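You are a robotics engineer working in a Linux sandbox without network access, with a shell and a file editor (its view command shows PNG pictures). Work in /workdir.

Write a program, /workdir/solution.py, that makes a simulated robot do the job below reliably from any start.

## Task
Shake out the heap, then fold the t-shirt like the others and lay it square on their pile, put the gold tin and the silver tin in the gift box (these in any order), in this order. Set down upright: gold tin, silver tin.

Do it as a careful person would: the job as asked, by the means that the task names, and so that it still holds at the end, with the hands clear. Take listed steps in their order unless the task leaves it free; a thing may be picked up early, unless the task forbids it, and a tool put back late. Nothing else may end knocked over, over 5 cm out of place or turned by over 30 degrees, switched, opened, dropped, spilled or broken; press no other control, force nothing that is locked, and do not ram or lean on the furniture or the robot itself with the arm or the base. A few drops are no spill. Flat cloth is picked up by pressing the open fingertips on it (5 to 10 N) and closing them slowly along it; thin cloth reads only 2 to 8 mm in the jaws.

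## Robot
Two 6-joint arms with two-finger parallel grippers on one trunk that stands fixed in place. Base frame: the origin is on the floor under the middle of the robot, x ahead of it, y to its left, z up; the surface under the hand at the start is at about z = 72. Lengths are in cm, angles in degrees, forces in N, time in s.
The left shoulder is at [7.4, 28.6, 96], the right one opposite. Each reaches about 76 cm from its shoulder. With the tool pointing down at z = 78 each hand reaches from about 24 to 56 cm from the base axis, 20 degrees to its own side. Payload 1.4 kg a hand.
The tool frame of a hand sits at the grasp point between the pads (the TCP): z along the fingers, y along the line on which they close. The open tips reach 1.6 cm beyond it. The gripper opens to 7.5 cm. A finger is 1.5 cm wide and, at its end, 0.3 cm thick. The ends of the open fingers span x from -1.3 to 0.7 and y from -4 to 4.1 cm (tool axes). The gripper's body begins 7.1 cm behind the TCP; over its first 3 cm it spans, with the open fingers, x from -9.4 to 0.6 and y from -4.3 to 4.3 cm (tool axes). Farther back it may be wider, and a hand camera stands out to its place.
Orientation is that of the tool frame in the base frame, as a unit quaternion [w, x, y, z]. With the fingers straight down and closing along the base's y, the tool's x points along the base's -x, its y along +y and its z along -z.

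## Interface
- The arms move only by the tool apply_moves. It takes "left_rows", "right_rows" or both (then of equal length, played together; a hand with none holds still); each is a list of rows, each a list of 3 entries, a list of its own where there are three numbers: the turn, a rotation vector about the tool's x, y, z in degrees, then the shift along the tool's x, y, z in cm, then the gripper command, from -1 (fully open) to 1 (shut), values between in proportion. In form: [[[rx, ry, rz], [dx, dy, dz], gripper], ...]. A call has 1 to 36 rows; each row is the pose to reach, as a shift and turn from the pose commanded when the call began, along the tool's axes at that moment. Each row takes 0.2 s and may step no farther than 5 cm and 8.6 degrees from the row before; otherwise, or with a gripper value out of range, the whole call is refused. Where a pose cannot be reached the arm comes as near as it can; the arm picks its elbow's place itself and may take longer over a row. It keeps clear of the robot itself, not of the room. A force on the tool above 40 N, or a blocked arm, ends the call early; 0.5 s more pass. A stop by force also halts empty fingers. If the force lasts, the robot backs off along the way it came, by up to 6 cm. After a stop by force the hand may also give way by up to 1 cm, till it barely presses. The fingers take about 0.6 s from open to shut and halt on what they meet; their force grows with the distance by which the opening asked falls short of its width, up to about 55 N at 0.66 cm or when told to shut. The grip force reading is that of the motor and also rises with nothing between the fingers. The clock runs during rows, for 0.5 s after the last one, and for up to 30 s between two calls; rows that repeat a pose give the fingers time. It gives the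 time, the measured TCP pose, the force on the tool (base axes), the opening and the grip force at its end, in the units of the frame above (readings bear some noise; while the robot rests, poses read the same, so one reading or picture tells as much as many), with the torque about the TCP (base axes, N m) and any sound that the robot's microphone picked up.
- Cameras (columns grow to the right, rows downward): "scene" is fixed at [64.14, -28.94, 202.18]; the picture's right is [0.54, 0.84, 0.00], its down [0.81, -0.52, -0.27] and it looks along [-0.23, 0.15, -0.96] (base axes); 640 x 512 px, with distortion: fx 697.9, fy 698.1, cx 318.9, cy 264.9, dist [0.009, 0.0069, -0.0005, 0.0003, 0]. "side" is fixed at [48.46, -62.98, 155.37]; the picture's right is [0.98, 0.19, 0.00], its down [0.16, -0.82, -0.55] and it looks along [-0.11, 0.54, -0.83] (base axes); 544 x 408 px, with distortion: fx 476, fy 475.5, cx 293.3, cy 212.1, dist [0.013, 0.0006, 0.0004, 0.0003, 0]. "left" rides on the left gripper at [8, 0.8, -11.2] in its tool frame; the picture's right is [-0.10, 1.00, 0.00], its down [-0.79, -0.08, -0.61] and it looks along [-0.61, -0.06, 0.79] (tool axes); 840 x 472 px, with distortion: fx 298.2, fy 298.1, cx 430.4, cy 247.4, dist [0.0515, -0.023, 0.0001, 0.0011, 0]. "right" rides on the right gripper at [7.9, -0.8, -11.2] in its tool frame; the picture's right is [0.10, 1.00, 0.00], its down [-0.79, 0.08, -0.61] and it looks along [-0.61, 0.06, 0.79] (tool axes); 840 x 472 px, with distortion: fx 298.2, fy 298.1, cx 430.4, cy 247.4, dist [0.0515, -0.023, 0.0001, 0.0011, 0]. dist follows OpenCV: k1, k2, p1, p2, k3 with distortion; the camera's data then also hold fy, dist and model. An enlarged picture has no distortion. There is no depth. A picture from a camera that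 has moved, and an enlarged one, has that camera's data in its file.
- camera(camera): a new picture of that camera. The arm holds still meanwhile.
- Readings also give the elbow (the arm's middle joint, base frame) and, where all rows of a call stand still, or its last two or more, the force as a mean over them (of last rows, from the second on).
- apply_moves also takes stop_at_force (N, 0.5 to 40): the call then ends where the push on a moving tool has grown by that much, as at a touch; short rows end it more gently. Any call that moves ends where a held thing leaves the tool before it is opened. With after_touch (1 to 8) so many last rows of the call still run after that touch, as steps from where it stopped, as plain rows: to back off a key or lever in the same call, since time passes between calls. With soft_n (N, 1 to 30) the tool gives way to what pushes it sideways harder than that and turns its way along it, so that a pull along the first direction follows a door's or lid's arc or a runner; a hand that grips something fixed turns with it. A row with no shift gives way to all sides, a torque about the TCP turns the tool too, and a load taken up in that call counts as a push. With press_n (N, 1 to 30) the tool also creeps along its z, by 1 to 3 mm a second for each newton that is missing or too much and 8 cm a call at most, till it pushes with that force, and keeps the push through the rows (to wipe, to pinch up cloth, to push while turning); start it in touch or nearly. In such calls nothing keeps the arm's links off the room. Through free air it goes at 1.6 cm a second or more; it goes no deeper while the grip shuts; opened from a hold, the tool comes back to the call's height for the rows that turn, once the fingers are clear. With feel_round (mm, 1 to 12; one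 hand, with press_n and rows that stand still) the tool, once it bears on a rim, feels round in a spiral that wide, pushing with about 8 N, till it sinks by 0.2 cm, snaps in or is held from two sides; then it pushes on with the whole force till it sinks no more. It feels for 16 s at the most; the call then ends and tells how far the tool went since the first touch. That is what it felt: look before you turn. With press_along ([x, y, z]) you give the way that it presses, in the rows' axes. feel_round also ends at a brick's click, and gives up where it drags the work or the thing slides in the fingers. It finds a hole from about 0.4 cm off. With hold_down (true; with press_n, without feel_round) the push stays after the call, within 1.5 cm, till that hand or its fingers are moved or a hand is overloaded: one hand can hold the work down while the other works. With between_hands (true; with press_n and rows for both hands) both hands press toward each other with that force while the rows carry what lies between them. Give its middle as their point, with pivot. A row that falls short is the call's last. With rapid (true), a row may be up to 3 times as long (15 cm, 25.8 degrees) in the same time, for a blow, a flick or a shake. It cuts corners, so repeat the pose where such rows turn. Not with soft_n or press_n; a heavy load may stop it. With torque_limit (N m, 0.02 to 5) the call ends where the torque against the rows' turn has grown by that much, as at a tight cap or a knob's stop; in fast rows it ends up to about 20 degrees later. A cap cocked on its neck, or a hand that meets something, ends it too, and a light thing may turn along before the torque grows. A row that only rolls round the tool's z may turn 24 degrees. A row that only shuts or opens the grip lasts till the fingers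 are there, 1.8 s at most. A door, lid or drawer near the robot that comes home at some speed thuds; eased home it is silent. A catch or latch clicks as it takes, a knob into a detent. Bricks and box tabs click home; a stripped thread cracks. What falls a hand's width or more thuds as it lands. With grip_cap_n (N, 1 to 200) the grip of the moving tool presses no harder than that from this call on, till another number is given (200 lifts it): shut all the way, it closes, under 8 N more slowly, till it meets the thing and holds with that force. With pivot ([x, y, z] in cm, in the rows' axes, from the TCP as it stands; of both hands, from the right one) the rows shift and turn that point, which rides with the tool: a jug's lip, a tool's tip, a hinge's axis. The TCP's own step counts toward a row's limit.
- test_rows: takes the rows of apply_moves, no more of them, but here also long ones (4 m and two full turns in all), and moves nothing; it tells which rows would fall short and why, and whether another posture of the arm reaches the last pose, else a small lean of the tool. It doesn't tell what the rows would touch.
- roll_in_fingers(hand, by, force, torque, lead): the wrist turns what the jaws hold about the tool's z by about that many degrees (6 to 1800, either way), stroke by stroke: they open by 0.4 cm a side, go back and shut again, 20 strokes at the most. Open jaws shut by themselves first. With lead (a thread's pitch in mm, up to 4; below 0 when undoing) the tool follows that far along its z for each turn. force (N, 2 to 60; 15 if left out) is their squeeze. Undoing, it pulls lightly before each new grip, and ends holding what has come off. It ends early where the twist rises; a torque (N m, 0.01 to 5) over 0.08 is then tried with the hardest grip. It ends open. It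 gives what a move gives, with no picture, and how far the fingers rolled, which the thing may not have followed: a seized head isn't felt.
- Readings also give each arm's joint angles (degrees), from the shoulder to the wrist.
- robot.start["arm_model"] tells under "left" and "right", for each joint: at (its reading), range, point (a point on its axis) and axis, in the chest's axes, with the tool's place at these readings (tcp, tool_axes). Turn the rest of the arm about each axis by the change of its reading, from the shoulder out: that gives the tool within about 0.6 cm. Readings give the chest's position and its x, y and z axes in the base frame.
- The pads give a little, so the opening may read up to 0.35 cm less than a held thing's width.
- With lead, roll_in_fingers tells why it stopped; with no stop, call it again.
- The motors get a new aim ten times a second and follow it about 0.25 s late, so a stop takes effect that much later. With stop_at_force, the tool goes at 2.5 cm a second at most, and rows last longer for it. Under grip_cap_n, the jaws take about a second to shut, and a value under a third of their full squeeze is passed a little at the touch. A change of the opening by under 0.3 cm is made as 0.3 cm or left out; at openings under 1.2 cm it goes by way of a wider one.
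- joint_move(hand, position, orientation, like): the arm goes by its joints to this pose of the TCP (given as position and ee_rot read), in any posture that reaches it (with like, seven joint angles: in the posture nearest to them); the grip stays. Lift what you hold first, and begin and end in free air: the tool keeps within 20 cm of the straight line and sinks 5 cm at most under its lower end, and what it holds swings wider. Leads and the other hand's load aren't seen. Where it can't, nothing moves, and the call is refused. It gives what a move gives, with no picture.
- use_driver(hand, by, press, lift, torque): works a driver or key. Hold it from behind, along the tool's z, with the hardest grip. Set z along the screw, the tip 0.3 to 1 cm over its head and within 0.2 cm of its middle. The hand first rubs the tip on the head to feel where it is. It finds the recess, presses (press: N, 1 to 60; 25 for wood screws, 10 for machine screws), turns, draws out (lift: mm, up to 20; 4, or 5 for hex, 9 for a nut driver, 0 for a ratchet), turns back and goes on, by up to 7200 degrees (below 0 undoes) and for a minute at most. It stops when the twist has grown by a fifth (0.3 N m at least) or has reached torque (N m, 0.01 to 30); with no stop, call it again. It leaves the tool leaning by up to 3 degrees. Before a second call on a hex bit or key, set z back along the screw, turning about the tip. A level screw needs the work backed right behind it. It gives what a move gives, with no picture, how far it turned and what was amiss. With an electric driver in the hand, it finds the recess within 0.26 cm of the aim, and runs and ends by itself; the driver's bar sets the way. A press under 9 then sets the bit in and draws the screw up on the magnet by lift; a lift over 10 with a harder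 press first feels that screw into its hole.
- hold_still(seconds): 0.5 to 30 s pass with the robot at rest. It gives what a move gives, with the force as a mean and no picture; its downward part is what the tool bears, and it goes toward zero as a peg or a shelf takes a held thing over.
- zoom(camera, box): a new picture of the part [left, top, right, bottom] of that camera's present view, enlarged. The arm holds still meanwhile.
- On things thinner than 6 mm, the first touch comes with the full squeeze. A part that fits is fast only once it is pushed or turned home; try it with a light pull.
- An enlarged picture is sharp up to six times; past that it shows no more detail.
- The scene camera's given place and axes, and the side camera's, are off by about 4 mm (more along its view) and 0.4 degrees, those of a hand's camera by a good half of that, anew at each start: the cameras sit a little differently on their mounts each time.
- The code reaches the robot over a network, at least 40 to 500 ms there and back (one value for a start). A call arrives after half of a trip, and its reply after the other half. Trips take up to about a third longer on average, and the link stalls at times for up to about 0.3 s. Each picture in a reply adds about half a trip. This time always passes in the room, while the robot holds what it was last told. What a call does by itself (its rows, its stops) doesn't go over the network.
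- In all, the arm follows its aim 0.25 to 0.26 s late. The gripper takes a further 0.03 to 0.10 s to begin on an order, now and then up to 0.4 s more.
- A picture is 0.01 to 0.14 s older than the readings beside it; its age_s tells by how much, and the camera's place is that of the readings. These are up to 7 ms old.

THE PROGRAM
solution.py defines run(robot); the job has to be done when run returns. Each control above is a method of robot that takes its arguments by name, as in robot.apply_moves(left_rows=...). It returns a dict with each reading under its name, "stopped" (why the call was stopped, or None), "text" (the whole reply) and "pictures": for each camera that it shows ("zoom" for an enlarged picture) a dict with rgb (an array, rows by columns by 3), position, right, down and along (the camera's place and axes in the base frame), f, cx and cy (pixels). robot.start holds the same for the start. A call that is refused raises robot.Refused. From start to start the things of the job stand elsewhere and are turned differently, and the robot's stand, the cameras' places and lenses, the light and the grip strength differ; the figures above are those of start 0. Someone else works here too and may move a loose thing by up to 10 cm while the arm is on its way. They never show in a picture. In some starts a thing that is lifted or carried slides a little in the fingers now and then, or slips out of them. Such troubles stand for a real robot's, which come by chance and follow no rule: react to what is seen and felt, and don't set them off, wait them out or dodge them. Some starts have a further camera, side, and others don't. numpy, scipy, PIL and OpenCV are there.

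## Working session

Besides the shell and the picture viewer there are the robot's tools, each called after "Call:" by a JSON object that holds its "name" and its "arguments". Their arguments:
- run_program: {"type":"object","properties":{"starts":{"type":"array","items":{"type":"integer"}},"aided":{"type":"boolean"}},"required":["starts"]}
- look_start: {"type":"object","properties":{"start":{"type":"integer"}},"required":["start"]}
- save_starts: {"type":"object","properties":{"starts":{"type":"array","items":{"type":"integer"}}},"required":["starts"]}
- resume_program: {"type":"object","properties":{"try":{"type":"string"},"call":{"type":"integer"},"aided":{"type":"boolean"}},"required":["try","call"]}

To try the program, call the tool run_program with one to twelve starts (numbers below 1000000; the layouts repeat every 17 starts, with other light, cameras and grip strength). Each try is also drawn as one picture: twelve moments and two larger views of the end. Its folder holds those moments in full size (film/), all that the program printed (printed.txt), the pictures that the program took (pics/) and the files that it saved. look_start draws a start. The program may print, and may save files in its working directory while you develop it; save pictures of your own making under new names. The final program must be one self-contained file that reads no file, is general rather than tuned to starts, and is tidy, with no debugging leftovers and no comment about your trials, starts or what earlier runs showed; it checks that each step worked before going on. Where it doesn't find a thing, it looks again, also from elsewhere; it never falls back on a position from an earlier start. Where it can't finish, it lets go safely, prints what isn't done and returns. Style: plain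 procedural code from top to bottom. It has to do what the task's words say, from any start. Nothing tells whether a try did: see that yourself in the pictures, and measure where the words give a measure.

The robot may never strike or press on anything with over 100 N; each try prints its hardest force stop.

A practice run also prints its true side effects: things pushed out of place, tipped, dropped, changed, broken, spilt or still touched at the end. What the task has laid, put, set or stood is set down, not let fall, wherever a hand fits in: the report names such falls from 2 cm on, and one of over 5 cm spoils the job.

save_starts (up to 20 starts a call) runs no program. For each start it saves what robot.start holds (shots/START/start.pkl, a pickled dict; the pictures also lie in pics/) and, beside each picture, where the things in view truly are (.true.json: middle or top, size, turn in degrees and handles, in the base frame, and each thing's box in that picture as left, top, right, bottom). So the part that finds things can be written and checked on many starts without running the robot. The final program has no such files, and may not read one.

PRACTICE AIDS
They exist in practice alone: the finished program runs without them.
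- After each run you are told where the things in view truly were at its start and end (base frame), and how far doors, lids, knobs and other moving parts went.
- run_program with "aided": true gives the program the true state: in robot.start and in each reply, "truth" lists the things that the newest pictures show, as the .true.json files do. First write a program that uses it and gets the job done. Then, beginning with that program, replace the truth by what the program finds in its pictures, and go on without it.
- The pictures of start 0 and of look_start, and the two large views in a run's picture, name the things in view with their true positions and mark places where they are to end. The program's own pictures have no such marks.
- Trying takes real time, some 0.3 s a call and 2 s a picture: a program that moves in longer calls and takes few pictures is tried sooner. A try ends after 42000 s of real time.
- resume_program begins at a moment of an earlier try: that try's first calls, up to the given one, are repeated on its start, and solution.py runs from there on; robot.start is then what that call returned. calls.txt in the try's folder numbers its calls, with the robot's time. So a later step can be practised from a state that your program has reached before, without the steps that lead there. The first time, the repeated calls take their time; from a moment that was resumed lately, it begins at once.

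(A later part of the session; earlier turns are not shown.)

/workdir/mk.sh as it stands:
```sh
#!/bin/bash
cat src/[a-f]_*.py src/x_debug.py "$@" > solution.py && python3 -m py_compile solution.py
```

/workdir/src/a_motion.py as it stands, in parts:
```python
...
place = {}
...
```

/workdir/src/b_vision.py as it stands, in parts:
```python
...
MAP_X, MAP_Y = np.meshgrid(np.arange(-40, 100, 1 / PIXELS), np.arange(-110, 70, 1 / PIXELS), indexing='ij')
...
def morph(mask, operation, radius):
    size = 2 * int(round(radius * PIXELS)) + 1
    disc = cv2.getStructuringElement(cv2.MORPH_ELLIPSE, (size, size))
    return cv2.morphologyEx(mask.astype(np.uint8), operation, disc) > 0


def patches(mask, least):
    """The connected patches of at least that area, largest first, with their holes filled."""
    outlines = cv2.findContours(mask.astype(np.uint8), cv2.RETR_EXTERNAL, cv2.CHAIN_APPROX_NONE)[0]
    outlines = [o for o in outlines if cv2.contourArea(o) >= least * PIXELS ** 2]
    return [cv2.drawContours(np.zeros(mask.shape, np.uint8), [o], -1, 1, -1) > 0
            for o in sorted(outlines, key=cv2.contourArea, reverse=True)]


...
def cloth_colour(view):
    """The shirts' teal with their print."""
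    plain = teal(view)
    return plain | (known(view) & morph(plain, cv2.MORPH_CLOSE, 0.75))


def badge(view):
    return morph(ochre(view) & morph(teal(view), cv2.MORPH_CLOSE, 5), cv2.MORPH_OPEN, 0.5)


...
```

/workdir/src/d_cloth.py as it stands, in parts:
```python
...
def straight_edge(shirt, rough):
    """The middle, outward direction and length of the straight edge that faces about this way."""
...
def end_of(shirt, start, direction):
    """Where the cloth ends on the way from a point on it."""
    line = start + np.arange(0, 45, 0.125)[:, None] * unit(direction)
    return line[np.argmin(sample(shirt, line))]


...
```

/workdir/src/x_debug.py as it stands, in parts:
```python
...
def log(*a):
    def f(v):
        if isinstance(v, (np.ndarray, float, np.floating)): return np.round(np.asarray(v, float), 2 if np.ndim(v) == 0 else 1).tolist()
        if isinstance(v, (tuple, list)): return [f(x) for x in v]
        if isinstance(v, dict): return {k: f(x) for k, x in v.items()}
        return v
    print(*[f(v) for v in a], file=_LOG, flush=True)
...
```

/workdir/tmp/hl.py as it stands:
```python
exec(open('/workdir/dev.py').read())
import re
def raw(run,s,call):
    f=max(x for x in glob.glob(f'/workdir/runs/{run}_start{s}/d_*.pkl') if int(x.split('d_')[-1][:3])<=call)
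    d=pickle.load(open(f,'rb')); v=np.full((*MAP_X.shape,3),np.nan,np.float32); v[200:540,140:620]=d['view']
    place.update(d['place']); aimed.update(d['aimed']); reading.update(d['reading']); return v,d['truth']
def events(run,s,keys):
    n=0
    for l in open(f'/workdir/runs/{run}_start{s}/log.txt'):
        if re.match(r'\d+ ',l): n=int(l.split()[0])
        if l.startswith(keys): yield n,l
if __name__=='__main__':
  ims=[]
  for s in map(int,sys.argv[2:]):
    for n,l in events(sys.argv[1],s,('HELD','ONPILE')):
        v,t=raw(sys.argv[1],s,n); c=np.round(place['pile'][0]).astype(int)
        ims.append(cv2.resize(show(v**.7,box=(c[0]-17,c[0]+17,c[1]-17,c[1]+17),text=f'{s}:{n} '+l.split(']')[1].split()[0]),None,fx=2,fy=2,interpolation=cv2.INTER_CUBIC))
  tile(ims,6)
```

```bash
cd /workdir && grep -B12 -A8 -E '^hem [0-9]' runs/067_start143/log.txt | cut -c1-190; cat tmp/big.py
```

```text
82 pinch<take_tip t=164/2190 r 53.1,-33.5,76.4,-3,4,0 e-0.8,-0.1,-1.9 2° F0,1,-0 w0.25
83 carry<open_out t=167/2244 l 46.5,1.8,123.0,-35,66,23 e0.3,-0.3,0.2 1° F-1,-0,-2 w0.23 | r 46.5,-30.8,123.0,-1,56,13 e0.7,0.0,0.7 1° F-1,0,-2 w0.23
84 shake<spread t=169/2278 l 46.5,1.8,123.0,-35,66,23 e-0.5,0.1,1.1 1° F0,0,-3 w0.23 | r 46.5,-30.8,123.0,-1,56,13 e0.8,0.3,2.1 1° F-2,1,-3 w0.23
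85 carry<spread t=174/2345 l 25.0,1.8,90.0,-56,-8,44 e1.0,-0.9,0.7 2° F0,-0,0 w0.23 | r 25.0,-30.8,90.0,-2,-12,14 e-0.2,-0.1,-0.5 1° F-0,1,-0 w0.23
86 see_shirt<spread scene [[26, -31, 87], [27, 0, 88], [43, 8, 72], [46, -37, 72]] neck [55.7, -10.8, 72.4] open 0.64
87 see_shirt<spread side
LAID 32.6 ['H1:3', 'H0:3']
collar [58.2, -13.0] 0.0
88 carry<fold_in_half t=176/2393 l 36.2,4.0,93.0,-41,2,41 e-0.6,-0.2,-0.8 2° F-2,-1,-1 w0.23 | r 36.2,-30.0,93.0,0,0,0 e-0.5,0.2,-0.4 1° F-2,2,-1 w0.23
89 carry<fold_in_half t=179/2441 l 54.2,3.6,77.0,-29,20,29 e0.3,-0.2,1.0 2° F-3,0,-0 w0.23 | r 54.2,-29.6,77.0,1,6,-1 e0.5,0.1,0.7 1° F-2,1,0 w0.23
90 see_shirt<fold_in_half scene [[56, -30, 75], [57, 3, 76], [43, 8, 72], [46, -37, 72]] neck [55.8, -10.8, 72.4] open 0.5
91 see_shirt<fold_in_half side
hem 24.68 6.76
92 carry<fold_in_half t=182/2490 l 61.0,3.3,76.5,-26,36,26 e0.1,0.0,0.5 2° F1,-2,0 w0.23 | r 61.0,-29.3,76.5,1,22,-1 e-0.1,-0.1,-0.3 1° F1,1,-0 w0.23
93 carry<fold_in_half t=183/2508 l 61.0,3.0,75.0,-26,36,26 e0.0,0.4,-0.3 1° F-1,-1,0 w0.23 | r 61.0,-29.0,75.0,1,22,-1 e0.1,-0.3,0.5 1° F0,1,1 w0.23
94 let_go<fold_in_half t=184/2531 l 61.0,3.4,75.0,-26,36,26 e0.0,0.0,-0.3 1° F-1,1,0 w3.02 | r 61.1,-29.3,75.8,1,22,-1 e0.1,-0.1,-0.4 1° F0,0,0 w3.02
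95 let_go<fold_in_half t=186/2537 l 61.0,3.4,84.7,-26,36,26 e-0.6,0.5,-1.8 1° F0,-0,-2 w3.02 | r 61.2,-29.4,85.4,1,24,-1 e-0.1,-0.0,-1.4 1° F-3,1,-1 w3.02
96 park<fold_in_half t=189/2539 l 26.0,42.0,100.0,31,6,0 e0.5,0.2,0.9 0° F-1,0,-1 w3.02 | r 22.0,-54.0,100.0,-56,8,0 e-0.3,-0.3,0.7 1° F0,2,-2 w3.02
97 see_shirt<see_half_fold scene [[63, -30, 72], [64, 2, 73], [45, 10, 72], [51, -38, 72]] neck [59.1, -10.6, 72.4] open 0.55
HALF [39.8, -11.3] 181.93 36.9 [26.75, 26.12, 24.87]
98 sight<turn_over t=194/2544 l 39.5,4.0,78.9,-90,0,0 e0.2,-0.4,0.7 1° F1,-1,1 w7.50 | r 40.3,-26.6,78.9,90,0,0 e0.4,0.2,0.8 1° F1,1,-0 w7.50
--
406 pinch<take_tip t=798/11351 r 58.1,-27.8,76.3,3,18,0 e-0.1,0.2,0.0 1° F-0,-0,-1 w0.42
407 carry<open_out t=801/11395 l 46.5,1.8,123.0,-35,66,23 e-0.5,-0.1,-0.3 1° F-1,-0,-2 w0.42 | r 46.5,-30.8,123.0,-1,56,13 e0.1,1.4,0.9 1° F-0,2,-1 w0.42
408 shake<spread t=803/11416 l 46.5,1.8,123.0,-35,66,23 e-0.9,-0.1,1.5 2° F-1,-2,-1 w0.42 | r 46.5,-30.8,123.0,-1,56,13 e0.0,1.1,1.2 2° F-1,2,-1 w0.42
409 carry<spread t=807/11466 l 25.0,1.8,90.0,-56,-8,44 e1.7,-1.2,-0.2 4° F0,-2,-0 w0.42 | r 25.0,-30.8,90.0,-2,-12,14 e0.4,-0.2,-0.1 2° F1,2,1 w0.40
410 see_shirt<spread scene [[26, -30, 88], [26, -1, 88], [45, 7, 72], [45, -33, 72]] neck [55.2, -10.5, 72.2] open 0.57
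411 see_shirt<spread side
LAID 32.6 ['H1:3', 'H0:2']
collar [58.8, -14.5] 0.88
412 carry<fold_in_half t=810/11504 l 36.8,2.5,93.0,-42,4,42 e-0.7,-0.5,-0.9 3° F-1,-3,0 w0.42 | r 36.8,-31.5,93.0,-3,0,3 e-0.1,0.7,-0.2 2° F-2,4,-1 w0.40
413 carry<fold_in_half t=813/11542 l 54.8,2.1,77.0,-30,22,30 e-0.5,-0.6,1.4 4° F-2,-2,-0 w0.42 | r 54.8,-31.1,77.0,-1,6,1 e0.1,0.0,0.9 2° F-4,3,0 w0.40
414 see_shirt<fold_in_half scene [[56, -31, 76], [55, 0, 77], [45, 7, 72], [45, -33, 72]] neck [55.3, -10.5, 72.2] open 0.43
415 see_shirt<fold_in_half side
hem 23.07 3.54
416 carry<fold_in_half t=815/11579 l 58.3,1.8,76.5,-28,30,28 e0.3,-0.0,0.7 4° F-1,-3,0 w0.42 | r 58.3,-30.8,76.5,-1,14,1 e0.0,0.3,-0.1 2° F-2,3,1 w0.40
417 carry<fold_in_half t=816/11596 l 58.3,1.5,75.0,-29,30,29 e0.1,0.4,-0.3 4° F-2,-2,1 w0.42 | r 58.3,-30.5,75.0,-1,14,1 e0.6,0.0,0.4 3° F1,3,1 w0.40
418 let_go<fold_in_half t=817/11610 l 58.4,1.9,75.0,-29,30,29 e0.2,1.3,-0.6 2° F1,-0,1 w3.02 | r 58.9,-30.5,75.7,-1,14,1 e-0.4,-1.1,-0.8 1° F2,-1,-0 w3.00
419 let_go<fold_in_half t=818/11622 l 58.6,3.2,84.4,-29,30,29 e-0.7,0.4,-1.8 1° F1,-1,0 w3.02 | r 58.5,-31.6,85.0,-1,18,1 e0.1,-0.0,-0.4 1° F3,-0,0 w3.00
420 park<fold_in_half t=822/11624 l 26.0,42.0,100.0,31,6,0 e0.7,0.2,0.1 1° F-0,-0,-1 w3.02 | r 22.0,-54.0,100.0,-56,8,0 e-0.9,-0.1,-0.3 1° F0,-0,-1 w3.00
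421 see_shirt<see_half_fold scene [[60, -32, 73], [61, -2, 72], [48, 8, 72], [48, -33, 72]] neck [58.1, -10.3, 72.2] open 0.46
HALF [39.2, -12.4] 181.49 32.2 [24.25, 24.5, 23.0]
422 sight<turn_over t=827/11629 l 39.0,2.9,78.9,-90,0,0 e0.3,-0.5,1.6 2° F-0,1,1 w7.50 | r 39.8,-27.7,78.9,90,0,0 e1.0,-0.3,1.0 1° F0,-0,1 w7.50
__name__='x'; exec(open('/workdir/tmp/hl.py').read())
ims=[]
for a in sys.argv[3:]:
    s,cs=a.split(':')
    for n in map(int,cs.split(',')):
        v,t=raw(sys.argv[1],s,n)
        c=np.round(t['centre'][:2] if t else MAP[patches(teal(v),60)[0]].mean(0)).astype(int)
        ims.append(cv2.resize(show(v**.7,box=(c[0]-18,c[0]+18,c[1]-18,c[1]+18),text=f'{s}:{n}'),None,fx=2.2,fy=2.2,interpolation=cv2.INTER_CUBIC))
tile(ims,int(sys.argv[2]))
```

```bash
cd /workdir && python3 - <<'EOF'
import cv2,numpy as np,glob
fs=[glob.glob('runs/067_start143/v_%03d_*.png'%n)[0] for n in (87,91,97,411,415,421)]
ims=[cv2.imread(f) for f in fs]
print(ims[0].shape)
ims=[cv2.resize(i[70:300,100:380],None,fx=2,fy=2) for i in ims]
cv2.imwrite('tmp/m.png',np.vstack([np.hstack(ims[:3]),np.hstack(ims[3:])]))
EOF
python3 - <<'EOF'
import glob,re,ast
# true neck vs estimated collar, hem vs neck after the half fold, and the packet's result
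for f in sorted(glob.glob('/workdir/runs/0[56]*_start*/log.txt')):
    L=open(f).read().split('\n')
    for i,l in enumerate(L):
        if re.match(r'hem [0-9]',l):
            try:
                c=[x for x in L[:i] if x.startswith('collar')][-1]
                t1=[x for x in L[:i] if ' neck [' in x][-1]; t2=[x for x in L[i:] if ' neck [' in x][0]
                g=lambda t:(ast.literal_eval(t[t.index('[['):t.index(']]')+2]),ast.literal_eval(re.search(r'neck (\[.*?\])',t).group(1)))
                (o1,n1),(o2,n2)=g(t1),g(t2)
                nxt=[x for x in L[i:] if x.startswith(('PACKET','TROUBLE'))]
                p=re.search(r'along (\S+) (\S+)',nxt[0]).groups() if nxt and 'along' in nxt[0] else nxt[:1]
                h=[x for x in L[i:] if x.startswith('HALF')][0]
                cx=float(re.search(r'\[(.*?),',c).group(1))
                print(f.split('/')[3],'est-true %.1f'%(cx-n1[0]),l,'hem-neck1 %.1f'%((o1[0][0]+o1[1][0])/2-n1[0]),'hem-neck2 %.1f'%((o2[0][0]+o2[1][0])/2-n2[0]),'slid %.1f'%(n2[0]-n1[0]),'fold-neck %.1f'%(n2[0]-float(re.search(r'\[(.*?),',h).group(1))),p)
            except Exception as e: pass
EOF
```

```text
(340, 480, 3)
050_start39 est-true 1.1 hem 59.5 [35.5, -9.9] 184.19 {'left': [61.8, -10.0], 'right': [58.9, -10.0]} hem-neck1 -2.4 hem-neck2 0.6 slid 4.5 fold-neck 22.2 ['TROUBLE the chest does not lie flat']
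050_start39 est-true 0.7 hem 58.5 [34.4, -11.5] 183.54 {'left': [60.5, -11.5], 'right': [58.1, -11.5]} hem-neck1 -2.0 hem-neck2 0.0 slid 4.5 fold-neck 22.8 []
050_start41 est-true 0.9 hem 55.75 [32.1, -9.0] 182.54 {'left': [56.7, -10.0], 'right': [55.0, -10.0]} hem-neck1 -1.4 hem-neck2 0.9 slid 2.7 fold-neck 22.5 ['TROUBLE the chest does not lie flat']
050_start41 est-true -0.1 hem 57.25 [33.9, -10.1] 181.79 {'left': [57.4, -10.0], 'right': [56.2, -10.0]} hem-neck1 -2.8 hem-neck2 -0.8 slid 3.0 fold-neck 23.7 []
050_start42 est-true -0.5 hem 58.75 [34.5, -21.8] 177.31 {'left': [59.1, -20.0], 'right': [60.9, -20.0]} hem-neck1 -4.3 hem-neck2 -1.8 slid 4.0 fold-neck 24.4 ['TROUBLE the chest does not lie flat']
050_start42 est-true -0.7 hem 59.75 [35.4, -18.3] 178.81 {'left': [60.6, -18.5], 'right': [61.5, -18.5]} hem-neck1 -4.2 hem-neck2 -2.6 slid 4.4 fold-neck 24.7 []
054_start51 est-true -0.1 hem 58.25 [34.5, -8.9] 180.14 {'left': [58.4, -10.0], 'right': [58.3, -10.0]} hem-neck1 -3.6 hem-neck2 -0.8 slid 3.2 fold-neck 23.1 ('-10.15', '14.28')
054_start52 est-true -0.4 hem 62.75 [38.9, -7.9] 179.17 {'left': [62.7, -8.5], 'right': [63.2, -8.5]} hem-neck1 -3.4 hem-neck2 -2.4 slid 4.5 fold-neck 23.8 ('-11.33', '16.86')
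054_start52 est-true 0.1 hem 61.0 [36.9, -10.2] 177.35 {'left': [60.7, -10.0], 'right': [62.5, -10.0]} hem-neck1 -2.9 hem-neck2 0.0 slid 4.6 fold-neck 23.0 ('-10.03', '15.5')
054_start53 est-true 0.5 hem 59.75 [35.6, -9.8] 179.6 {'left': [60.5, -10.0], 'right': [60.8, -10.0]} hem-neck1 -3.5 hem-neck2 -0.3 slid 3.8 fold-neck 22.6 ('-10.61', '15.46')
054_start56 est-true 0.4 hem 58.0 [34.9, -7.8] 180.78 {'left': [57.5, -8.5], 'right': [57.0, -8.5]} hem-neck1 -2.3 hem-neck2 -0.5 slid 1.7 fold-neck 22.9 ('-9.84', '14.8')
054_start58 est-true 0.2 hem 55.25 [31.3, -14.7] 182.91 {'left': [57.0, -15.5], 'right': [55.0, -15.5]} hem-neck1 -2.5 hem-neck2 0.1 slid 2.4 fold-neck 22.9 ('-8.91', '16.23')
054_start58 est-true 0.8 hem 57.25 [33.0, -15.6] 183.12 {'left': [59.5, -15.5], 'right': [57.4, -15.5]} hem-neck1 -1.9 hem-neck2 -0.1 slid 4.7 fold-neck 23.1 ('-8.21', '16.18')
058_start54 est-true 2.1 hem 61.25 [34.3, -14.2] 179.57 {'left': [59.5, -12.0], 'right': [59.5, -12.0]} hem-neck1 1.6 hem-neck2 4.3 slid 5.3 fold-neck 19.2 ['TROUBLE the fold across the shirt is crooked']
058_start54 est-true -0.9 hem 60.75 [35.8, -10.3] 181.17 {'left': [61.2, -10.5], 'right': [60.6, -10.5]} hem-neck1 -3.6 hem-neck2 2.2 slid 1.7 fold-neck 20.9 ['TROUBLE the fold across the shirt is crooked']
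058_start57 est-true -0.5 hem 61.25 [37.1, -14.3] 178.43 {'left': [61.6, -14.2], 'right': [62.7, -14.2]} hem-neck1 -3.5 hem-neck2 -2.1 slid 5.1 fold-neck 24.0 ('-9.34', '15.38')
058_start59 est-true 0.7 hem 61.25 [37.4, -17.1] 180.54 {'left': [61.9, -17.0], 'right': [61.5, -17.0]} hem-neck1 -3.0 hem-neck2 -1.4 slid 3.9 fold-neck 23.0 ('-10.49', '14.87')
058_start60 est-true 0.2 hem 60.0 [36.4, -13.1] 180.35 {'left': [59.7, -13.5], 'right': [59.4, -13.5]} hem-neck1 -3.3 hem-neck2 -1.2 slid 2.9 fold-neck 22.4 ('-11.61', '12.47')
058_start60 est-true 0.5 hem 58.5 [34.7, -10.6] 178.36 {'left': [58.4, -10.5], 'right': [59.5, -10.5]} hem-neck1 -3.5 hem-neck2 0.4 slid 2.6 fold-neck 22.6 ('-9.23', '14.99')
058_start61 est-true -0.7 hem 58.25 [34.6, -13.9] 184.48 {'left': [59.9, -11.8], 'right': [56.8, -11.8]} hem-neck1 -4.4 hem-neck2 -2.5 slid 3.1 fold-neck 24.5 ('-11.52', '16.68')
058_start61 est-true -0.9 hem 59.75 [35.7, -11.5] 180.87 {'left': [60.5, -11.8], 'right': [59.9, -11.8]} hem-neck1 -3.6 hem-neck2 -3.3 slid 4.7 fold-neck 24.8 ('-11.47', '15.16')
058_start65 est-true -0.3 hem 59.0 [34.6, -12.9] 179.09 {'left': [60.1, -12.0], 'right': [60.7, -12.0]} hem-neck1 -4.1 hem-neck2 -1.8 slid 5.2 fold-neck 24.3 ('-10.57', '14.86')
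058_start66 est-true 0.9 hem 59.25 [35.5, -14.3] 182.09 {'left': [60.1, -12.0], 'right': [58.7, -12.0]} hem-neck1 -3.1 hem-neck2 -0.5 slid 3.4 fold-neck 22.4 ('-10.13', '14.88')
058_start69 est-true -0.4 hem 61.75 [37.1, -13.1] 176.24 {'left': [61.8, -13.8], 'right': [64.0, -13.8]} hem-neck1 -3.9 hem-neck2 -3.5 slid 6.1 fold-neck 24.3 ('-12.27', '15.11')
058_start69 est-true 0.6 hem 59.0 [34.6, -15.5] 179.17 {'left': [60.0, -15.2], 'right': [60.6, -15.2]} hem-neck1 -3.2 hem-neck2 -1.2 slid 5.0 fold-neck 23.2 ('-10.77', '15.34')
058_start72 est-true 0.3 hem 57.75 [34.3, -16.3] 177.11 {'left': [56.5, -17.0], 'right': [58.4, -17.0]} hem-neck1 -3.5 hem-neck2 -3.3 slid 5.3 fold-neck 22.7 ('-9.25', '15.84')
058_start72 est-true 0.9 hem 57.75 [33.5, -17.2] 176.47 {'left': [57.6, -17.0], 'right': [60.0, -17.0]} hem-neck1 -2.6 hem-neck2 -1.1 slid 5.0 fold-neck 22.6 ('-9.81', '14.75')
058_start72 est-true -0.2 hem 59.25 [35.6, -13.1] 178.13 {'left': [58.4, -15.5], 'right': [59.6, -15.5]} hem-neck1 -3.2 hem-neck2 -2.2 slid 5.5 fold-neck 23.5 ['TROUBLE the fold across the shirt is crooked']
058_start79 est-true 0.2 hem 61.75 [37.6, -17.0] 177.31 {'left': [61.7, -17.0], 'right': [63.6, -17.0]} hem-neck1 -3.3 hem-neck2 0.9 slid 4.3 fold-neck 22.6 ('-9.18', '15.48')
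058_start80 est-true 0.0 hem 57.25 [33.7, -10.8] 181.24 {'left': [57.5, -10.2], 'right': [56.7, -10.2]} hem-neck1 -3.2 hem-neck2 0.7 slid 2.6 fold-neck 23.1 ('-10.03', '15.55')
058_start80 est-true 0.0 hem 58.25 [34.8, -10.1] 179.81 {'left': [57.6, -10.2], 'right': [57.7, -10.2]} hem-neck1 -3.0 hem-neck2 0.0 slid 2.5 fold-neck 23.2 ('-10.7', '15.02')
059_start54 est-true -2.2 hem 24.95 7.3 hem-neck1 -5.9 hem-neck2 -2.2 slid 4.8 fold-neck 23.2 ('-10.36', '15.13')
059_start87 est-true 0.3 hem 23.53 4.46 hem-neck1 -1.9 hem-neck2 -0.9 slid 4.0 fold-neck 22.5 ('-9.56', '14.57')
059_start89 est-true 1.2 hem 23.38 4.15 hem-neck1 -0.8 hem-neck2 3.3 slid 1.4 fold-neck 20.1 ('-9.22', '15.21')
059_start90 est-true -0.6 hem 24.03 5.45 hem-neck1 -3.8 hem-neck2 -2.6 slid 5.3 fold-neck 24.2 ('-10.35', '14.27')
059_start92 est-true 0.5 hem 24.04 5.47 hem-neck1 -2.0 hem-neck2 -0.5 slid 4.5 fold-neck 22.6 ('-9.88', '15.07')
059_start93 est-true 0.7 hem 24.2 5.8 hem-neck1 -3.5 hem-neck2 -0.7 slid 5.2 fold-neck 22.6 ('-9.97', '14.85')
059_start96 est-true 0.1 hem 24.98 7.37 hem-neck1 -2.7 hem-neck2 -1.9 slid 7.7 fold-neck 24.0 ('-9.42', '16.56')
067_start136 est-true 0.8 hem 23.74 4.87 hem-neck1 -1.0 hem-neck2 0.4 slid 3.6 fold-neck 22.5 ('-9.8', '14.4')
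067_start138 est-true 0.1 hem 24.23 5.85 hem-neck1 -1.9 hem-neck2 -0.7 slid 5.3 fold-neck 23.6 ('-9.94', '14.91')
067_start140 est-true 0.3 hem 22.96 3.33 hem-neck1 -2.5 hem-neck2 -0.2 slid 2.2 fold-neck 22.0 ['TROUBLE the fold across the shirt is crooked']
067_start140 est-true 0.2 hem 24.13 5.66 hem-neck1 -2.8 hem-neck2 -0.8 slid 5.0 fold-neck 23.2 ['TROUBLE the fingers did not catch the fold']
067_start143 est-true 2.4 hem 24.68 6.76 hem-neck1 0.7 hem-neck2 4.4 slid 3.3 fold-neck 19.3 ('-7.88', '19.37')
067_start143 est-true 3.5 hem 23.07 3.54 hem-neck1 0.2 hem-neck2 2.4 slid 2.8 fold-neck 18.9 ('-7.52', '19.01')
067_start145 est-true -0.3 hem 23.56 4.52 hem-neck1 -3.5 hem-neck2 -1.6 slid 3.1 fold-neck 23.7 ('-11.0', '13.36')
067_start147 est-true 0.4 hem 24.35 6.1 hem-neck1 -2.1 hem-neck2 -0.9 slid 6.3 fold-neck 23.3 ('-10.83', '14.26')
067_start148 est-true -0.7 hem 23.83 5.06 hem-neck1 -3.2 hem-neck2 -1.2 slid 3.5 fold-neck 23.8 ('-10.62', '15.01')
067_start149 est-true 0.7 hem 23.91 5.22 hem-neck1 -2.3 hem-neck2 2.3 slid 1.9 fold-neck 21.5 ('-8.58', '16.38')
067_start151 est-true 1.2 hem 23.62 4.64 hem-neck1 -2.1 hem-neck2 -0.2 slid 4.1 fold-neck 21.8 ('-10.58', '13.46')
```

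View /workdir/tmp/m.png

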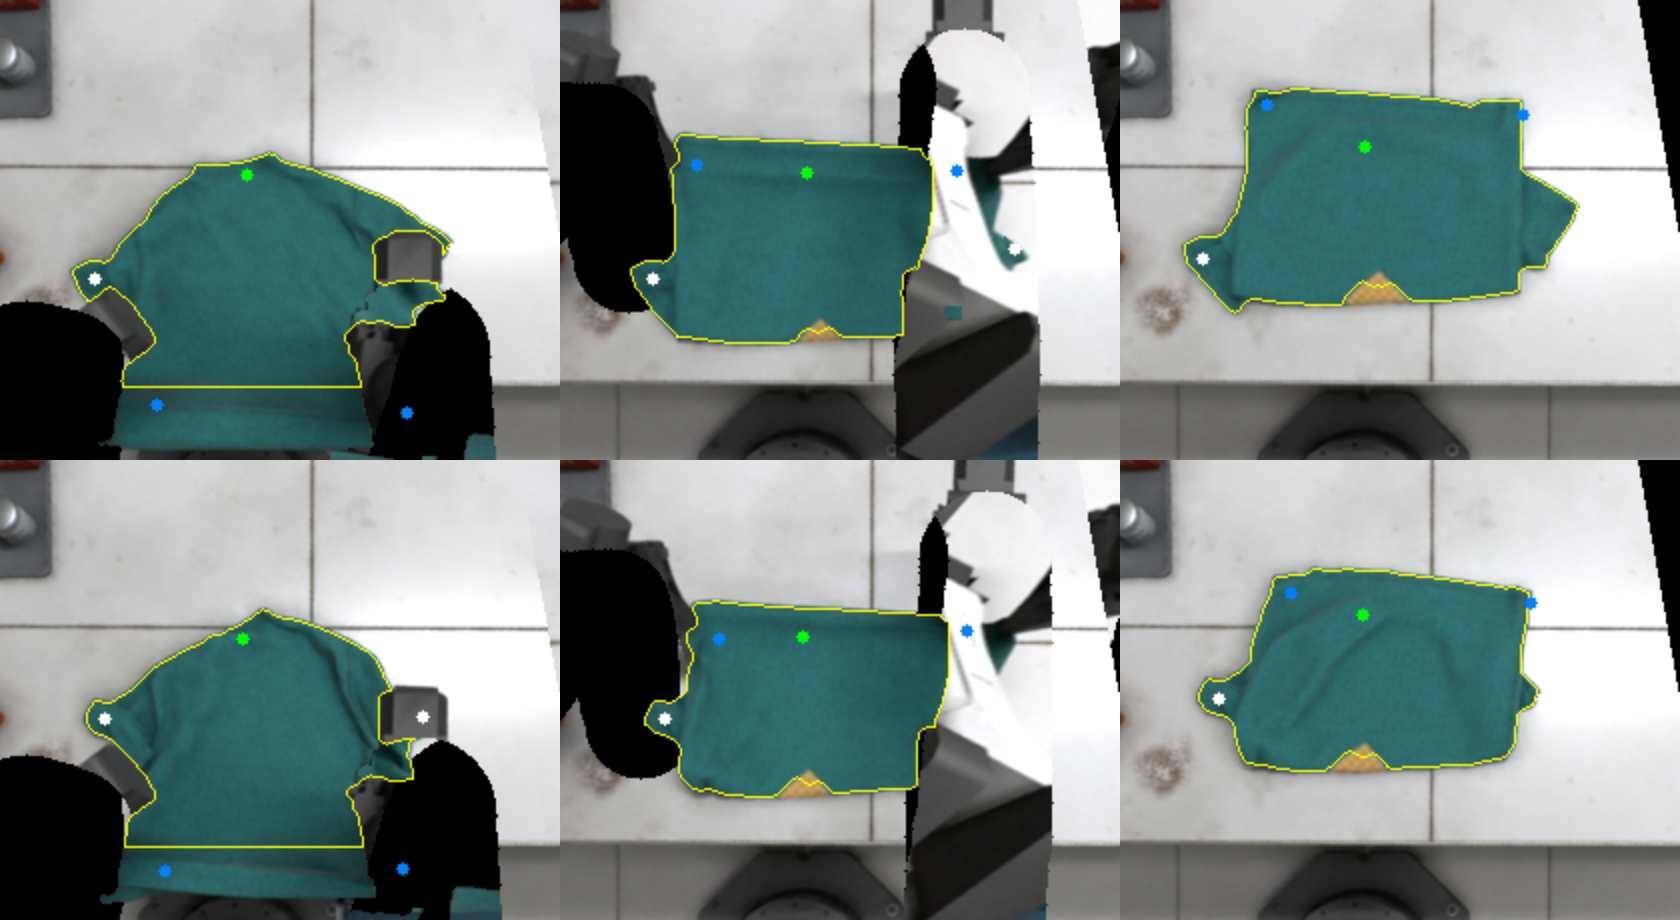

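```bash
cd /workdir && cat tmp/hl.py | head -30; cat > tmp/col.py <<'EOF'
__name__='x'; exec(open('/workdir/tmp/hl.py').read())
import re,ast
rows=[]
for f in sorted(glob.glob('/workdir/runs/0[56]*_start*/log.txt')):
    L=open(f).read().split('\n'); run,s=f.split('/')[3].split('_start')
    for i,l in enumerate(L):
        if re.match(r'hem [0-9]',l):
            try:
                j=max(k for k in range(i) if L[k].startswith('collar'))
                n=[int(x.split()[0]) for x in L[:j] if 'see_shirt' in x][-1]
                c=np.array(ast.literal_eval(re.search(r'\[.*?\]',L[j]).group(0)))
                v,t=raw(run,s,n)
                sh=patches(morph(cloth_colour(v)|badge(v),cv2.MORPH_CLOSE,.5)&(MAP_X>38)&(abs(MAP_Y-c[1])<30),60)[0]
                ends=[end_of(sh,c+(-9,a),0)[0] for a in np.arange(-8,8.1,1)]
                r=[c[0]-t['neck'][0],np.median(ends)-t['neck'][0],np.mean(ends)-t['neck'][0],np.median(ends[3:-3])-t['neck'][0],np.percentile(ends,30)-t['neck'][0]]
                rows.append(r); print(run,s,n,np.round(r,1))
            except Exception as e: print(run,s,'err',e)
rows=np.array(rows); print(rows.mean(0).round(2),np.median(rows,0).round(2),rows.std(0).round(2))
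EOF
python3 tmp/col.py 2>&1 | tail -52
```

```text
exec(open('/workdir/dev.py').read())
import re
def raw(run,s,call):
    f=max(x for x in glob.glob(f'/workdir/runs/{run}_start{s}/d_*.pkl') if int(x.split('d_')[-1][:3])<=call)
    d=pickle.load(open(f,'rb')); v=np.full((*MAP_X.shape,3),np.nan,np.float32); v[200:540,140:620]=d['view']
    place.update(d['place']); aimed.update(d['aimed']); reading.update(d['reading']); return v,d['truth']
def events(run,s,keys):
    n=0
    for l in open(f'/workdir/runs/{run}_start{s}/log.txt'):
        if re.match(r'\d+ ',l): n=int(l.split()[0])
        if l.startswith(keys): yield n,l
if __name__=='__main__':
  ims=[]
  for s in map(int,sys.argv[2:]):
    for n,l in events(sys.argv[1],s,('HELD','ONPILE')):
        v,t=raw(sys.argv[1],s,n); c=np.round(place['pile'][0]).astype(int)
        ims.append(cv2.resize(show(v**.7,box=(c[0]-17,c[0]+17,c[1]-17,c[1]+17),text=f'{s}:{n} '+l.split(']')[1].split()[0]),None,fx=2,fy=2,interpolation=cv2.INTER_CUBIC))
  tile(ims,6)
050 39 146 [ 1.1 -0.  -0.  -0.  -0.1]
050 39 277 [ 0.7 -0.  -0.2 -0.  -0.1]
050 41 104 [ 1.  -0.6 -0.8 -0.4 -1.4]
050 41 250 [ 0.1 -0.9 -1.1 -0.9 -1.2]
050 42 120 [-0.5 -0.9 -1.2 -0.9 -1.4]
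050 42 218 [-0.7 -1.  -1.2 -0.8 -1.5]
054 51 88 [ 0.2 -0.4 -0.8 -0.4 -1.1]
054 52 220 [ 0.  -0.8 -1.2 -0.2 -1.8]
054 52 325 [ 0.3 -0.3 -0.6  0.  -0.9]
054 53 129 [ 0.6 -1.5 -2.3 -3.  -3.2]
054 56 189 [ 0.3 -0.2 -0.5  0.1 -1. ]
054 58 141 [ 0.2 -0.5 -0.6 -0.5 -0.8]
054 58 345 [ 0.8 -0.7 -0.7 -0.2 -0.9]
058 54 148 [ 2.2  0.6  0.5  1.5 -0. ]
058 54 269 [-1.  -1.2 -1.2 -1.2 -1.5]
058 57 66 [-0.2 -1.  -1.4 -0.3 -2. ]
058 59 74 [ 0.8  0.6  0.2  0.6 -0. ]
058 60 141 [ 0.4 -0.4 -0.9 -0.4 -1.7]
058 60 304 [ 0.6 -0.  -0.2 -0.  -0.5]
058 61 70 [-0.7 -0.9 -1.7 -0.7 -1.4]
058 61 326 [-0.6 -1.3 -2.  -0.8 -1.9]
058 65 88 [-0.1 -1.  -1.4 -1.  -1.8]
058 66 74 [ 1.   0.8  0.3  0.8 -0.1]
058 69 108 [ 0.1 -1.  -1.1 -0.  -1.7]
058 69 281 [ 0.6 -0.3 -0.5 -0.  -0.8]
058 72 92 [ 0.3 -0.3 -0.8 -0.3 -1.4]
058 72 212 [ 1.1 -0.1 -0.1  0.4 -0.5]
058 72 319 [ 0.1 -1.1 -1.3 -0.1 -2.1]
058 79 184 [ 0.3 -0.5 -0.6 -0.3 -1. ]
058 80 84 [ 0.  -0.5 -0.7 -0.2 -1. ]
058 80 295 [ 0.1 -0.5 -0.9 -0.5 -1.2]
059 54 90 [-2.  -2.2 -2.2 -2.2 -2.5]
059 85 250 [ 1.1 -0.3 -0.2  0.2 -0.5]
059 87 150 [ 0.6  0.1 -0.1  0.4 -0.4]
059 89 90 [ 1.2 -0.4 -0.4  0.1 -0.9]
059 90 84 [-0.4 -0.6 -1.2 -0.6 -1.7]
059 92 134 [ 0.8 -0.3 -0.3  0.2 -0.5]
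059 93 66 [ 0.7  0.2 -0.1  0.5 -0.5]
059 96 123 [ 0.5 -1.1 -1.2 -0.4 -1.9]
067 136 173 [ 1.   0.4 -0.1  0.4 -0.5]
067 138 136 [ 0.3 -0.8 -0.9 -0.5 -1. ]
067 140 147 [ 0.7 -0.2 -0.5  0.3 -0.8]
067 140 314 [ 0.3 -1.  -0.8 -0.5 -1. ]
067 143 87 [2.5 1.2 1.4 1.5 1.2]
067 143 411 [3.6 2.  1.8 2.5 1.2]
067 145 240 [-0.3 -0.3 -0.8 -0.  -1.3]
067 147 121 [ 1.   0.2 -0.3  0.2 -0.6]
067 148 400 [-0.5 -1.1 -1.2 -1.1 -1.3]
067 149 132 [ 0.7 -0.  -0.1  0.1 -0.1]
067 151 71 [ 1.4  0.8  0.3  1.  -0.2]
[ 0.45 -0.4  -0.64 -0.17 -1.  ] [ 0.35 -0.42 -0.67 -0.17 -1.  ] [0.88 0.72 0.76 0.85 0.81]
```

```bash
cd /workdir && cat > tmp/col.py <<'EOF'
__name__='x'; exec(open('/workdir/tmp/hl.py').read())
import re,ast
for f in sorted(glob.glob('/workdir/runs/059_start*/log.txt')+glob.glob('/workdir/runs/067_start*/log.txt')):
    L=open(f).read().split('\n'); run,s=f.split('/')[3].split('_start')
    for i,l in enumerate(L):
        if re.match(r'hem [0-9]',l):
                j=max(k for k in range(i) if L[k].startswith('collar'))
                n=[int(x.split()[0]) for x in L[:j] if 'see_shirt' in x][-1]
                n2=[int(x.split()[0]) for x in L[:i] if 'see_shirt' in x][-1]
                c=np.array(ast.literal_eval(re.search(r'\[.*?\]',L[j]).group(0)))
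                def S(n):
                    v,t=raw(run,s,n)
                    return t,patches(morph(cloth_colour(v)|badge(v),cv2.MORPH_CLOSE,.5)&(MAP_X>place['edge']-1)&(abs(MAP_Y-c[1])<30),60)[0]
                t,sh=S(n)
                med=np.median([end_of(sh,c+(-9,a),0)[0] for a in np.arange(-8,8.1,1)])
                t,sh=S(n2)
                far=MAP_X[sh&(abs(MAP_Y-c[1])<6)].max(); fold=straight_edge(sh,180)[0][0]
                print(run,s,'old %.1f new %.1f  true %.1f | far-collar %.1f collar-med %.1f'%(far-fold,min(far,min(c[0],med+1)+.5)-fold,t['neck'][0]-fold,far-c[0],c[0]-med))
EOF
python3 tmp/col.py
```

```text
059 54 old 25.0 new 22.4  true 24.1 | far-collar 3.0 collar-med 0.2
059 85 old 21.7 new 21.6  true 21.0 | far-collar 0.2 collar-med 1.4
059 87 old 23.5 new 23.5  true 22.7 | far-collar 0.5 collar-med 0.5
059 89 old 23.4 new 23.0  true 21.9 | far-collar 0.2 collar-med 1.6
059 90 old 24.0 new 24.0  true 24.1 | far-collar 0.5 collar-med 0.2
059 92 old 24.0 new 24.0  true 23.3 | far-collar 0.2 collar-med 1.1
059 93 old 24.2 new 24.2  true 23.4 | far-collar 0.0 collar-med 0.5
059 96 old 25.0 new 24.4  true 24.4 | far-collar 0.5 collar-med 1.6
067 136 old 23.7 new 23.7  true 22.7 | far-collar 0.2 collar-med 0.6
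067 138 old 24.2 new 24.2  true 23.9 | far-collar 0.2 collar-med 1.1
067 140 old 23.0 new 23.0  true 22.7 | far-collar -0.0 collar-med 0.9
067 140 old 24.1 new 24.1  true 23.9 | far-collar 0.0 collar-med 1.2
067 143 old 24.7 new 23.4  true 20.7 | far-collar 1.5 collar-med 1.2
067 143 old 23.1 new 22.7  true 19.4 | far-collar 0.2 collar-med 1.6
067 145 old 23.6 new 23.6  true 23.8 | far-collar 0.0 collar-med 0.0
067 147 old 24.3 new 24.3  true 23.4 | far-collar 0.5 collar-med 0.8
067 148 old 23.8 new 23.8  true 24.3 | far-collar 0.2 collar-med 0.6
067 149 old 23.9 new 23.9  true 23.2 | far-collar 0.0 collar-med 0.8
067 151 old 23.6 new 23.6  true 22.2 | far-collar 0.2 collar-med 0.6
```

```bash
cd /workdir && sed -i 's/^LIMIT = .*/LIMIT = [11000]/' src/x_debug.py && ./mk.sh && mkdir -p old/src_069 && cp src/[a-fx]_*.py old/src_069/ && tail -5 solution.py
```

```text
_run = run
def run(robot):
    try: _run(Spy(robot))
    except TimeoutError: print('TIME')
```

Call:
{"name": "run_program", "arguments": {"starts": [154,156,157,158,159,160,161,163,167], "aided": true}}

```text
start 154: the simulator could not run this start; take another

start 156: the simulator could not run this start; take another

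start 157: the simulator could not run this start; take another

start 158: the simulator could not run this start; take another

start 159: the program ran to its end; ended at 576 s after 311 calls; force stops 0; side effects: none; picture: runs/069_start159/film.png
truly, at the start (base frame, cm): teal promo t-shirt middle [52.7, -37.9, 75.6], its own corners (two of the hem, then the upper outer ends) [[53.1, -30.6, 72.3], [54.8, -39.1, 74.0], [42.6, -39.5, 72.1], [60.4, -32.5, 72.1]], the middle of its top edge [47.9, -47.2, 72.3], 16% lying open; gold tin middle [36.8, 6.5, 75.3], turned -94.0 degrees; gift box top [50.0, 1.8, 72.8], turned -94.0 degrees; silver tin middle [36.3, -0.9, 75.3], turned -94.0 degrees; gift tray middle [44.1, 2.3, 72.5], turned -94.0 degrees; barcode reader clear key middle [36.6, 28.8, 76.3], slid to -0.0 (shut 0.0, open 0.2); gift box middle [50.0, 1.8, 74.9], turned -94.0 degrees; barcode reader power key middle [38.0, 31.2, 76.3], slid to -0.0 (shut 0.0, open 0.2); barcode reader middle [39.0, 29.0, 74.2], turned -30.0 degrees
truly, at the end (base frame, cm): teal promo t-shirt middle [48.1, -68.4, 80.1], its own corners (two of the hem, then the upper outer ends) [[60.2, -58.2, 77.7], [54.4, -66.6, 79.4], [49.4, -65.3, 79.4], [53.0, -70.7, 79.0]], the middle of its top edge [60.5, -70.2, 78.7], 28% lying open; gold tin middle [53.3, 2.4, 75.7], turned -111.0 degrees; gift box top [50.5, 0.8, 72.8], turned -97.0 degrees; silver tin middle [47.7, -1.3, 75.7], turned -105.0 degrees; barcode reader power key middle [38.0, 31.2, 76.3], slid to -0.0 (shut 0.0, open 0.2); barcode reader clear key middle [36.6, 28.8, 76.3], slid to -0.0 (shut 0.0, open 0.2); barcode reader middle [39.0, 29.0, 74.2], turned -30.0 degrees; folded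 teal t-shirt middle [48.0, -67.8, 77.8], turned -86.0 degrees; folded teal t-shirt middle [48.9, -66.9, 75.7], turned -85.0 degrees; folded teal t-shirt middle [49.1, -67.6, 73.6], turned -85.0 degrees; t-shirt board middle [48.8, -67.9, 72.3], turned -84.0 degrees; strawberry wafer pack middle [57.0, 43.5, 73.1], turned -86.0 degrees
truly, parts that move: barcode reader clear key slides from 0 (shut) to 2 (open) mm: -0 at the start, -0 to -0 on the way, -0 at the end; barcode reader power key slides from 0 (shut) to 2 (open) mm: -0 at the start, -0 to -0 on the way, -0 at the end

start 160: the simulator could not run this start; take another

start 161: the simulator could not run this start; take another

start 163: the simulator could not run this start; take another

start 167: the simulator could not run this start; take another
```

```bash
cd /workdir; ls -la runs | tail -15; for d in runs/069_start*; do echo == $d; ls $d | wc -l; ls $d | grep -v -E '^[dvz]_' | tr '\n' ' '; tail -2 $d/log.txt | cut -c1-200; cat $d/printed.txt 2>/dev/null | tail -3; done; df -h /workdir /tmp | cat; free -m; du -sh runs
```

```text
drwxr-xr-x   4 agent agent  4096 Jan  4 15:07 067_start145
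drwxr-xr-x   4 agent agent  4096 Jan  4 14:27 067_start147
drwxr-xr-x   4 agent agent  4096 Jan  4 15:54 067_start148
drwxr-xr-x   4 agent agent  4096 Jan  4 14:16 067_start149
drwxr-xr-x   4 agent agent  4096 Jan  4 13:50 067_start151
drwxr-xr-x   4 agent agent  4096 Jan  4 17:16 068_start147
drwxr-xr-x   4 agent agent  4096 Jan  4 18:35 069_start154
drwxr-xr-x   4 agent agent  4096 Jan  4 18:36 069_start156
drwxr-xr-x   4 agent agent  4096 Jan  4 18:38 069_start157
drwxr-xr-x   4 agent agent  4096 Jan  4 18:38 069_start158
drwxr-xr-x   4 agent agent  4096 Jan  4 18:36 069_start159
drwxr-xr-x   4 agent agent  4096 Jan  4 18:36 069_start160
drwxr-xr-x   4 agent agent  4096 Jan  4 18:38 069_start161
drwxr-xr-x   4 agent agent  4096 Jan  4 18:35 069_start163
drwxr-xr-x   4 agent agent  4096 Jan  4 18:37 069_start167
== runs/069_start154
57
log.txt pics printed.txt solution.py 271 carry<draw_out t=549/4668 r 42.0,-0.1,131.0,40,80,0 e0.5,-0.3,-0.5 2° F1,0,1 w0.67
272 shake<draw_out t=551/4681 r 42.0,-0.1,131.0,40,80,0 e0.7,-0.5,0.4 1° F-1,0,-1 w0.67
== runs/069_start156
50
log.txt pics printed.txt solution.py tin silver 0.87 [43.5, 8.0]
tin gold 0.77 [48.4, 4.8]
== runs/069_start157
59
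log.txt pics printed.txt solution.py 341 take_tin<carry_tin t=585/4710 r 33.2,-6.8,76.9,41,6,0 e-0.1,0.0,-0.2 2° F-0,1,0 w6.79
342 take_tin<carry_tin t=588/4712 r 33.1,-6.7,76.7,41,6,0 e-0.1,-0.1,-0.2 2° F0,0,-0 w3.99
== runs/069_start158
53
log.txt pics printed.txt solution.py 232 drag_board<slide_board right
stroke -6.74 [-2.2, -12.8] [[45.5, -38.9], -38.63] -1.0 -1.12 72.87
== runs/069_start159
56
calls.txt film film.png log.txt pics printed.txt solution.py tin silver 0.79 [47.6, -2.8]
tin gold 0.76 [53.2, 1.0]
== runs/069_start160
36
log.txt pics printed.txt solution.py 183 pinch<take_tip t=425/4655 r 36.9,-15.1,76.4,25,0,0 e-0.5,-0.4,-1.2 1° F2,0,-1 w0.62
184 carry<draw_out t=428/4683 r 42.0,-5.4,131.0,34,78,0 e0.2,-0.2,-0.1 2° F-1,-1,-3 w0.62
== runs/069_start161
46
log.txt pics printed.txt solution.py misfit right [41.9, -0.7] [-0.5, 1.0] [-0.4, 0.8]
212 pinch<take_tip t=422/4688 r 41.5,0.1,77.1,39,0,0 e0.2,-0.0,0.2 1° F-2,-2,0 w3.98
== runs/069_start163
32
log.txt pics printed.txt solution.py 192 carry<pull_taut t=384/4700 l 46.5,14.0,123.0,-22,60,10 e0.4,-0.3,-0.9 2° F1,-1,1 w0.32 | r 46.5,-36.0,123.0,-8,56,20 e-0.2,0.5,0.3 2° F-2,2,-4 w0.40
193 carry<pull_taut t=385/4707 l 46.5,15.9,123.0,-19,60,7 e-0.0,-0.6,0.3 2° F0,-3,-0 w0.32 | r 46.5,-37.9,123.0,-11,56,23 e-0.1,0.3,0.1 3° F0,2,1 w0.40
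== runs/069_start167
51
log.txt pics printed.txt solution.py 327 take_tin<carry_tin t=578/4690 l 35.9,-5.8,76.7,-48,12,0 e-0.0,-0.2,0.0 1° F-0,1,1 w6.80
328 take_tin<carry_tin t=580/4693 l 35.9,-5.9,76.7,-48,12,0 e-0.1,0.2,-0.3 0° F-0,1,2 w3.96
Filesystem      Size  Used Avail Use% Mounted on
/dev/vda        252G  8.2G   74G  11% /
/dev/vda        252G  8.2G   74G  11% /
               total        used        free      shared  buff/cache   available
Mem:            3984         311        3718          13         157        3673
Swap:              0           0           0
6.4G	runs
```

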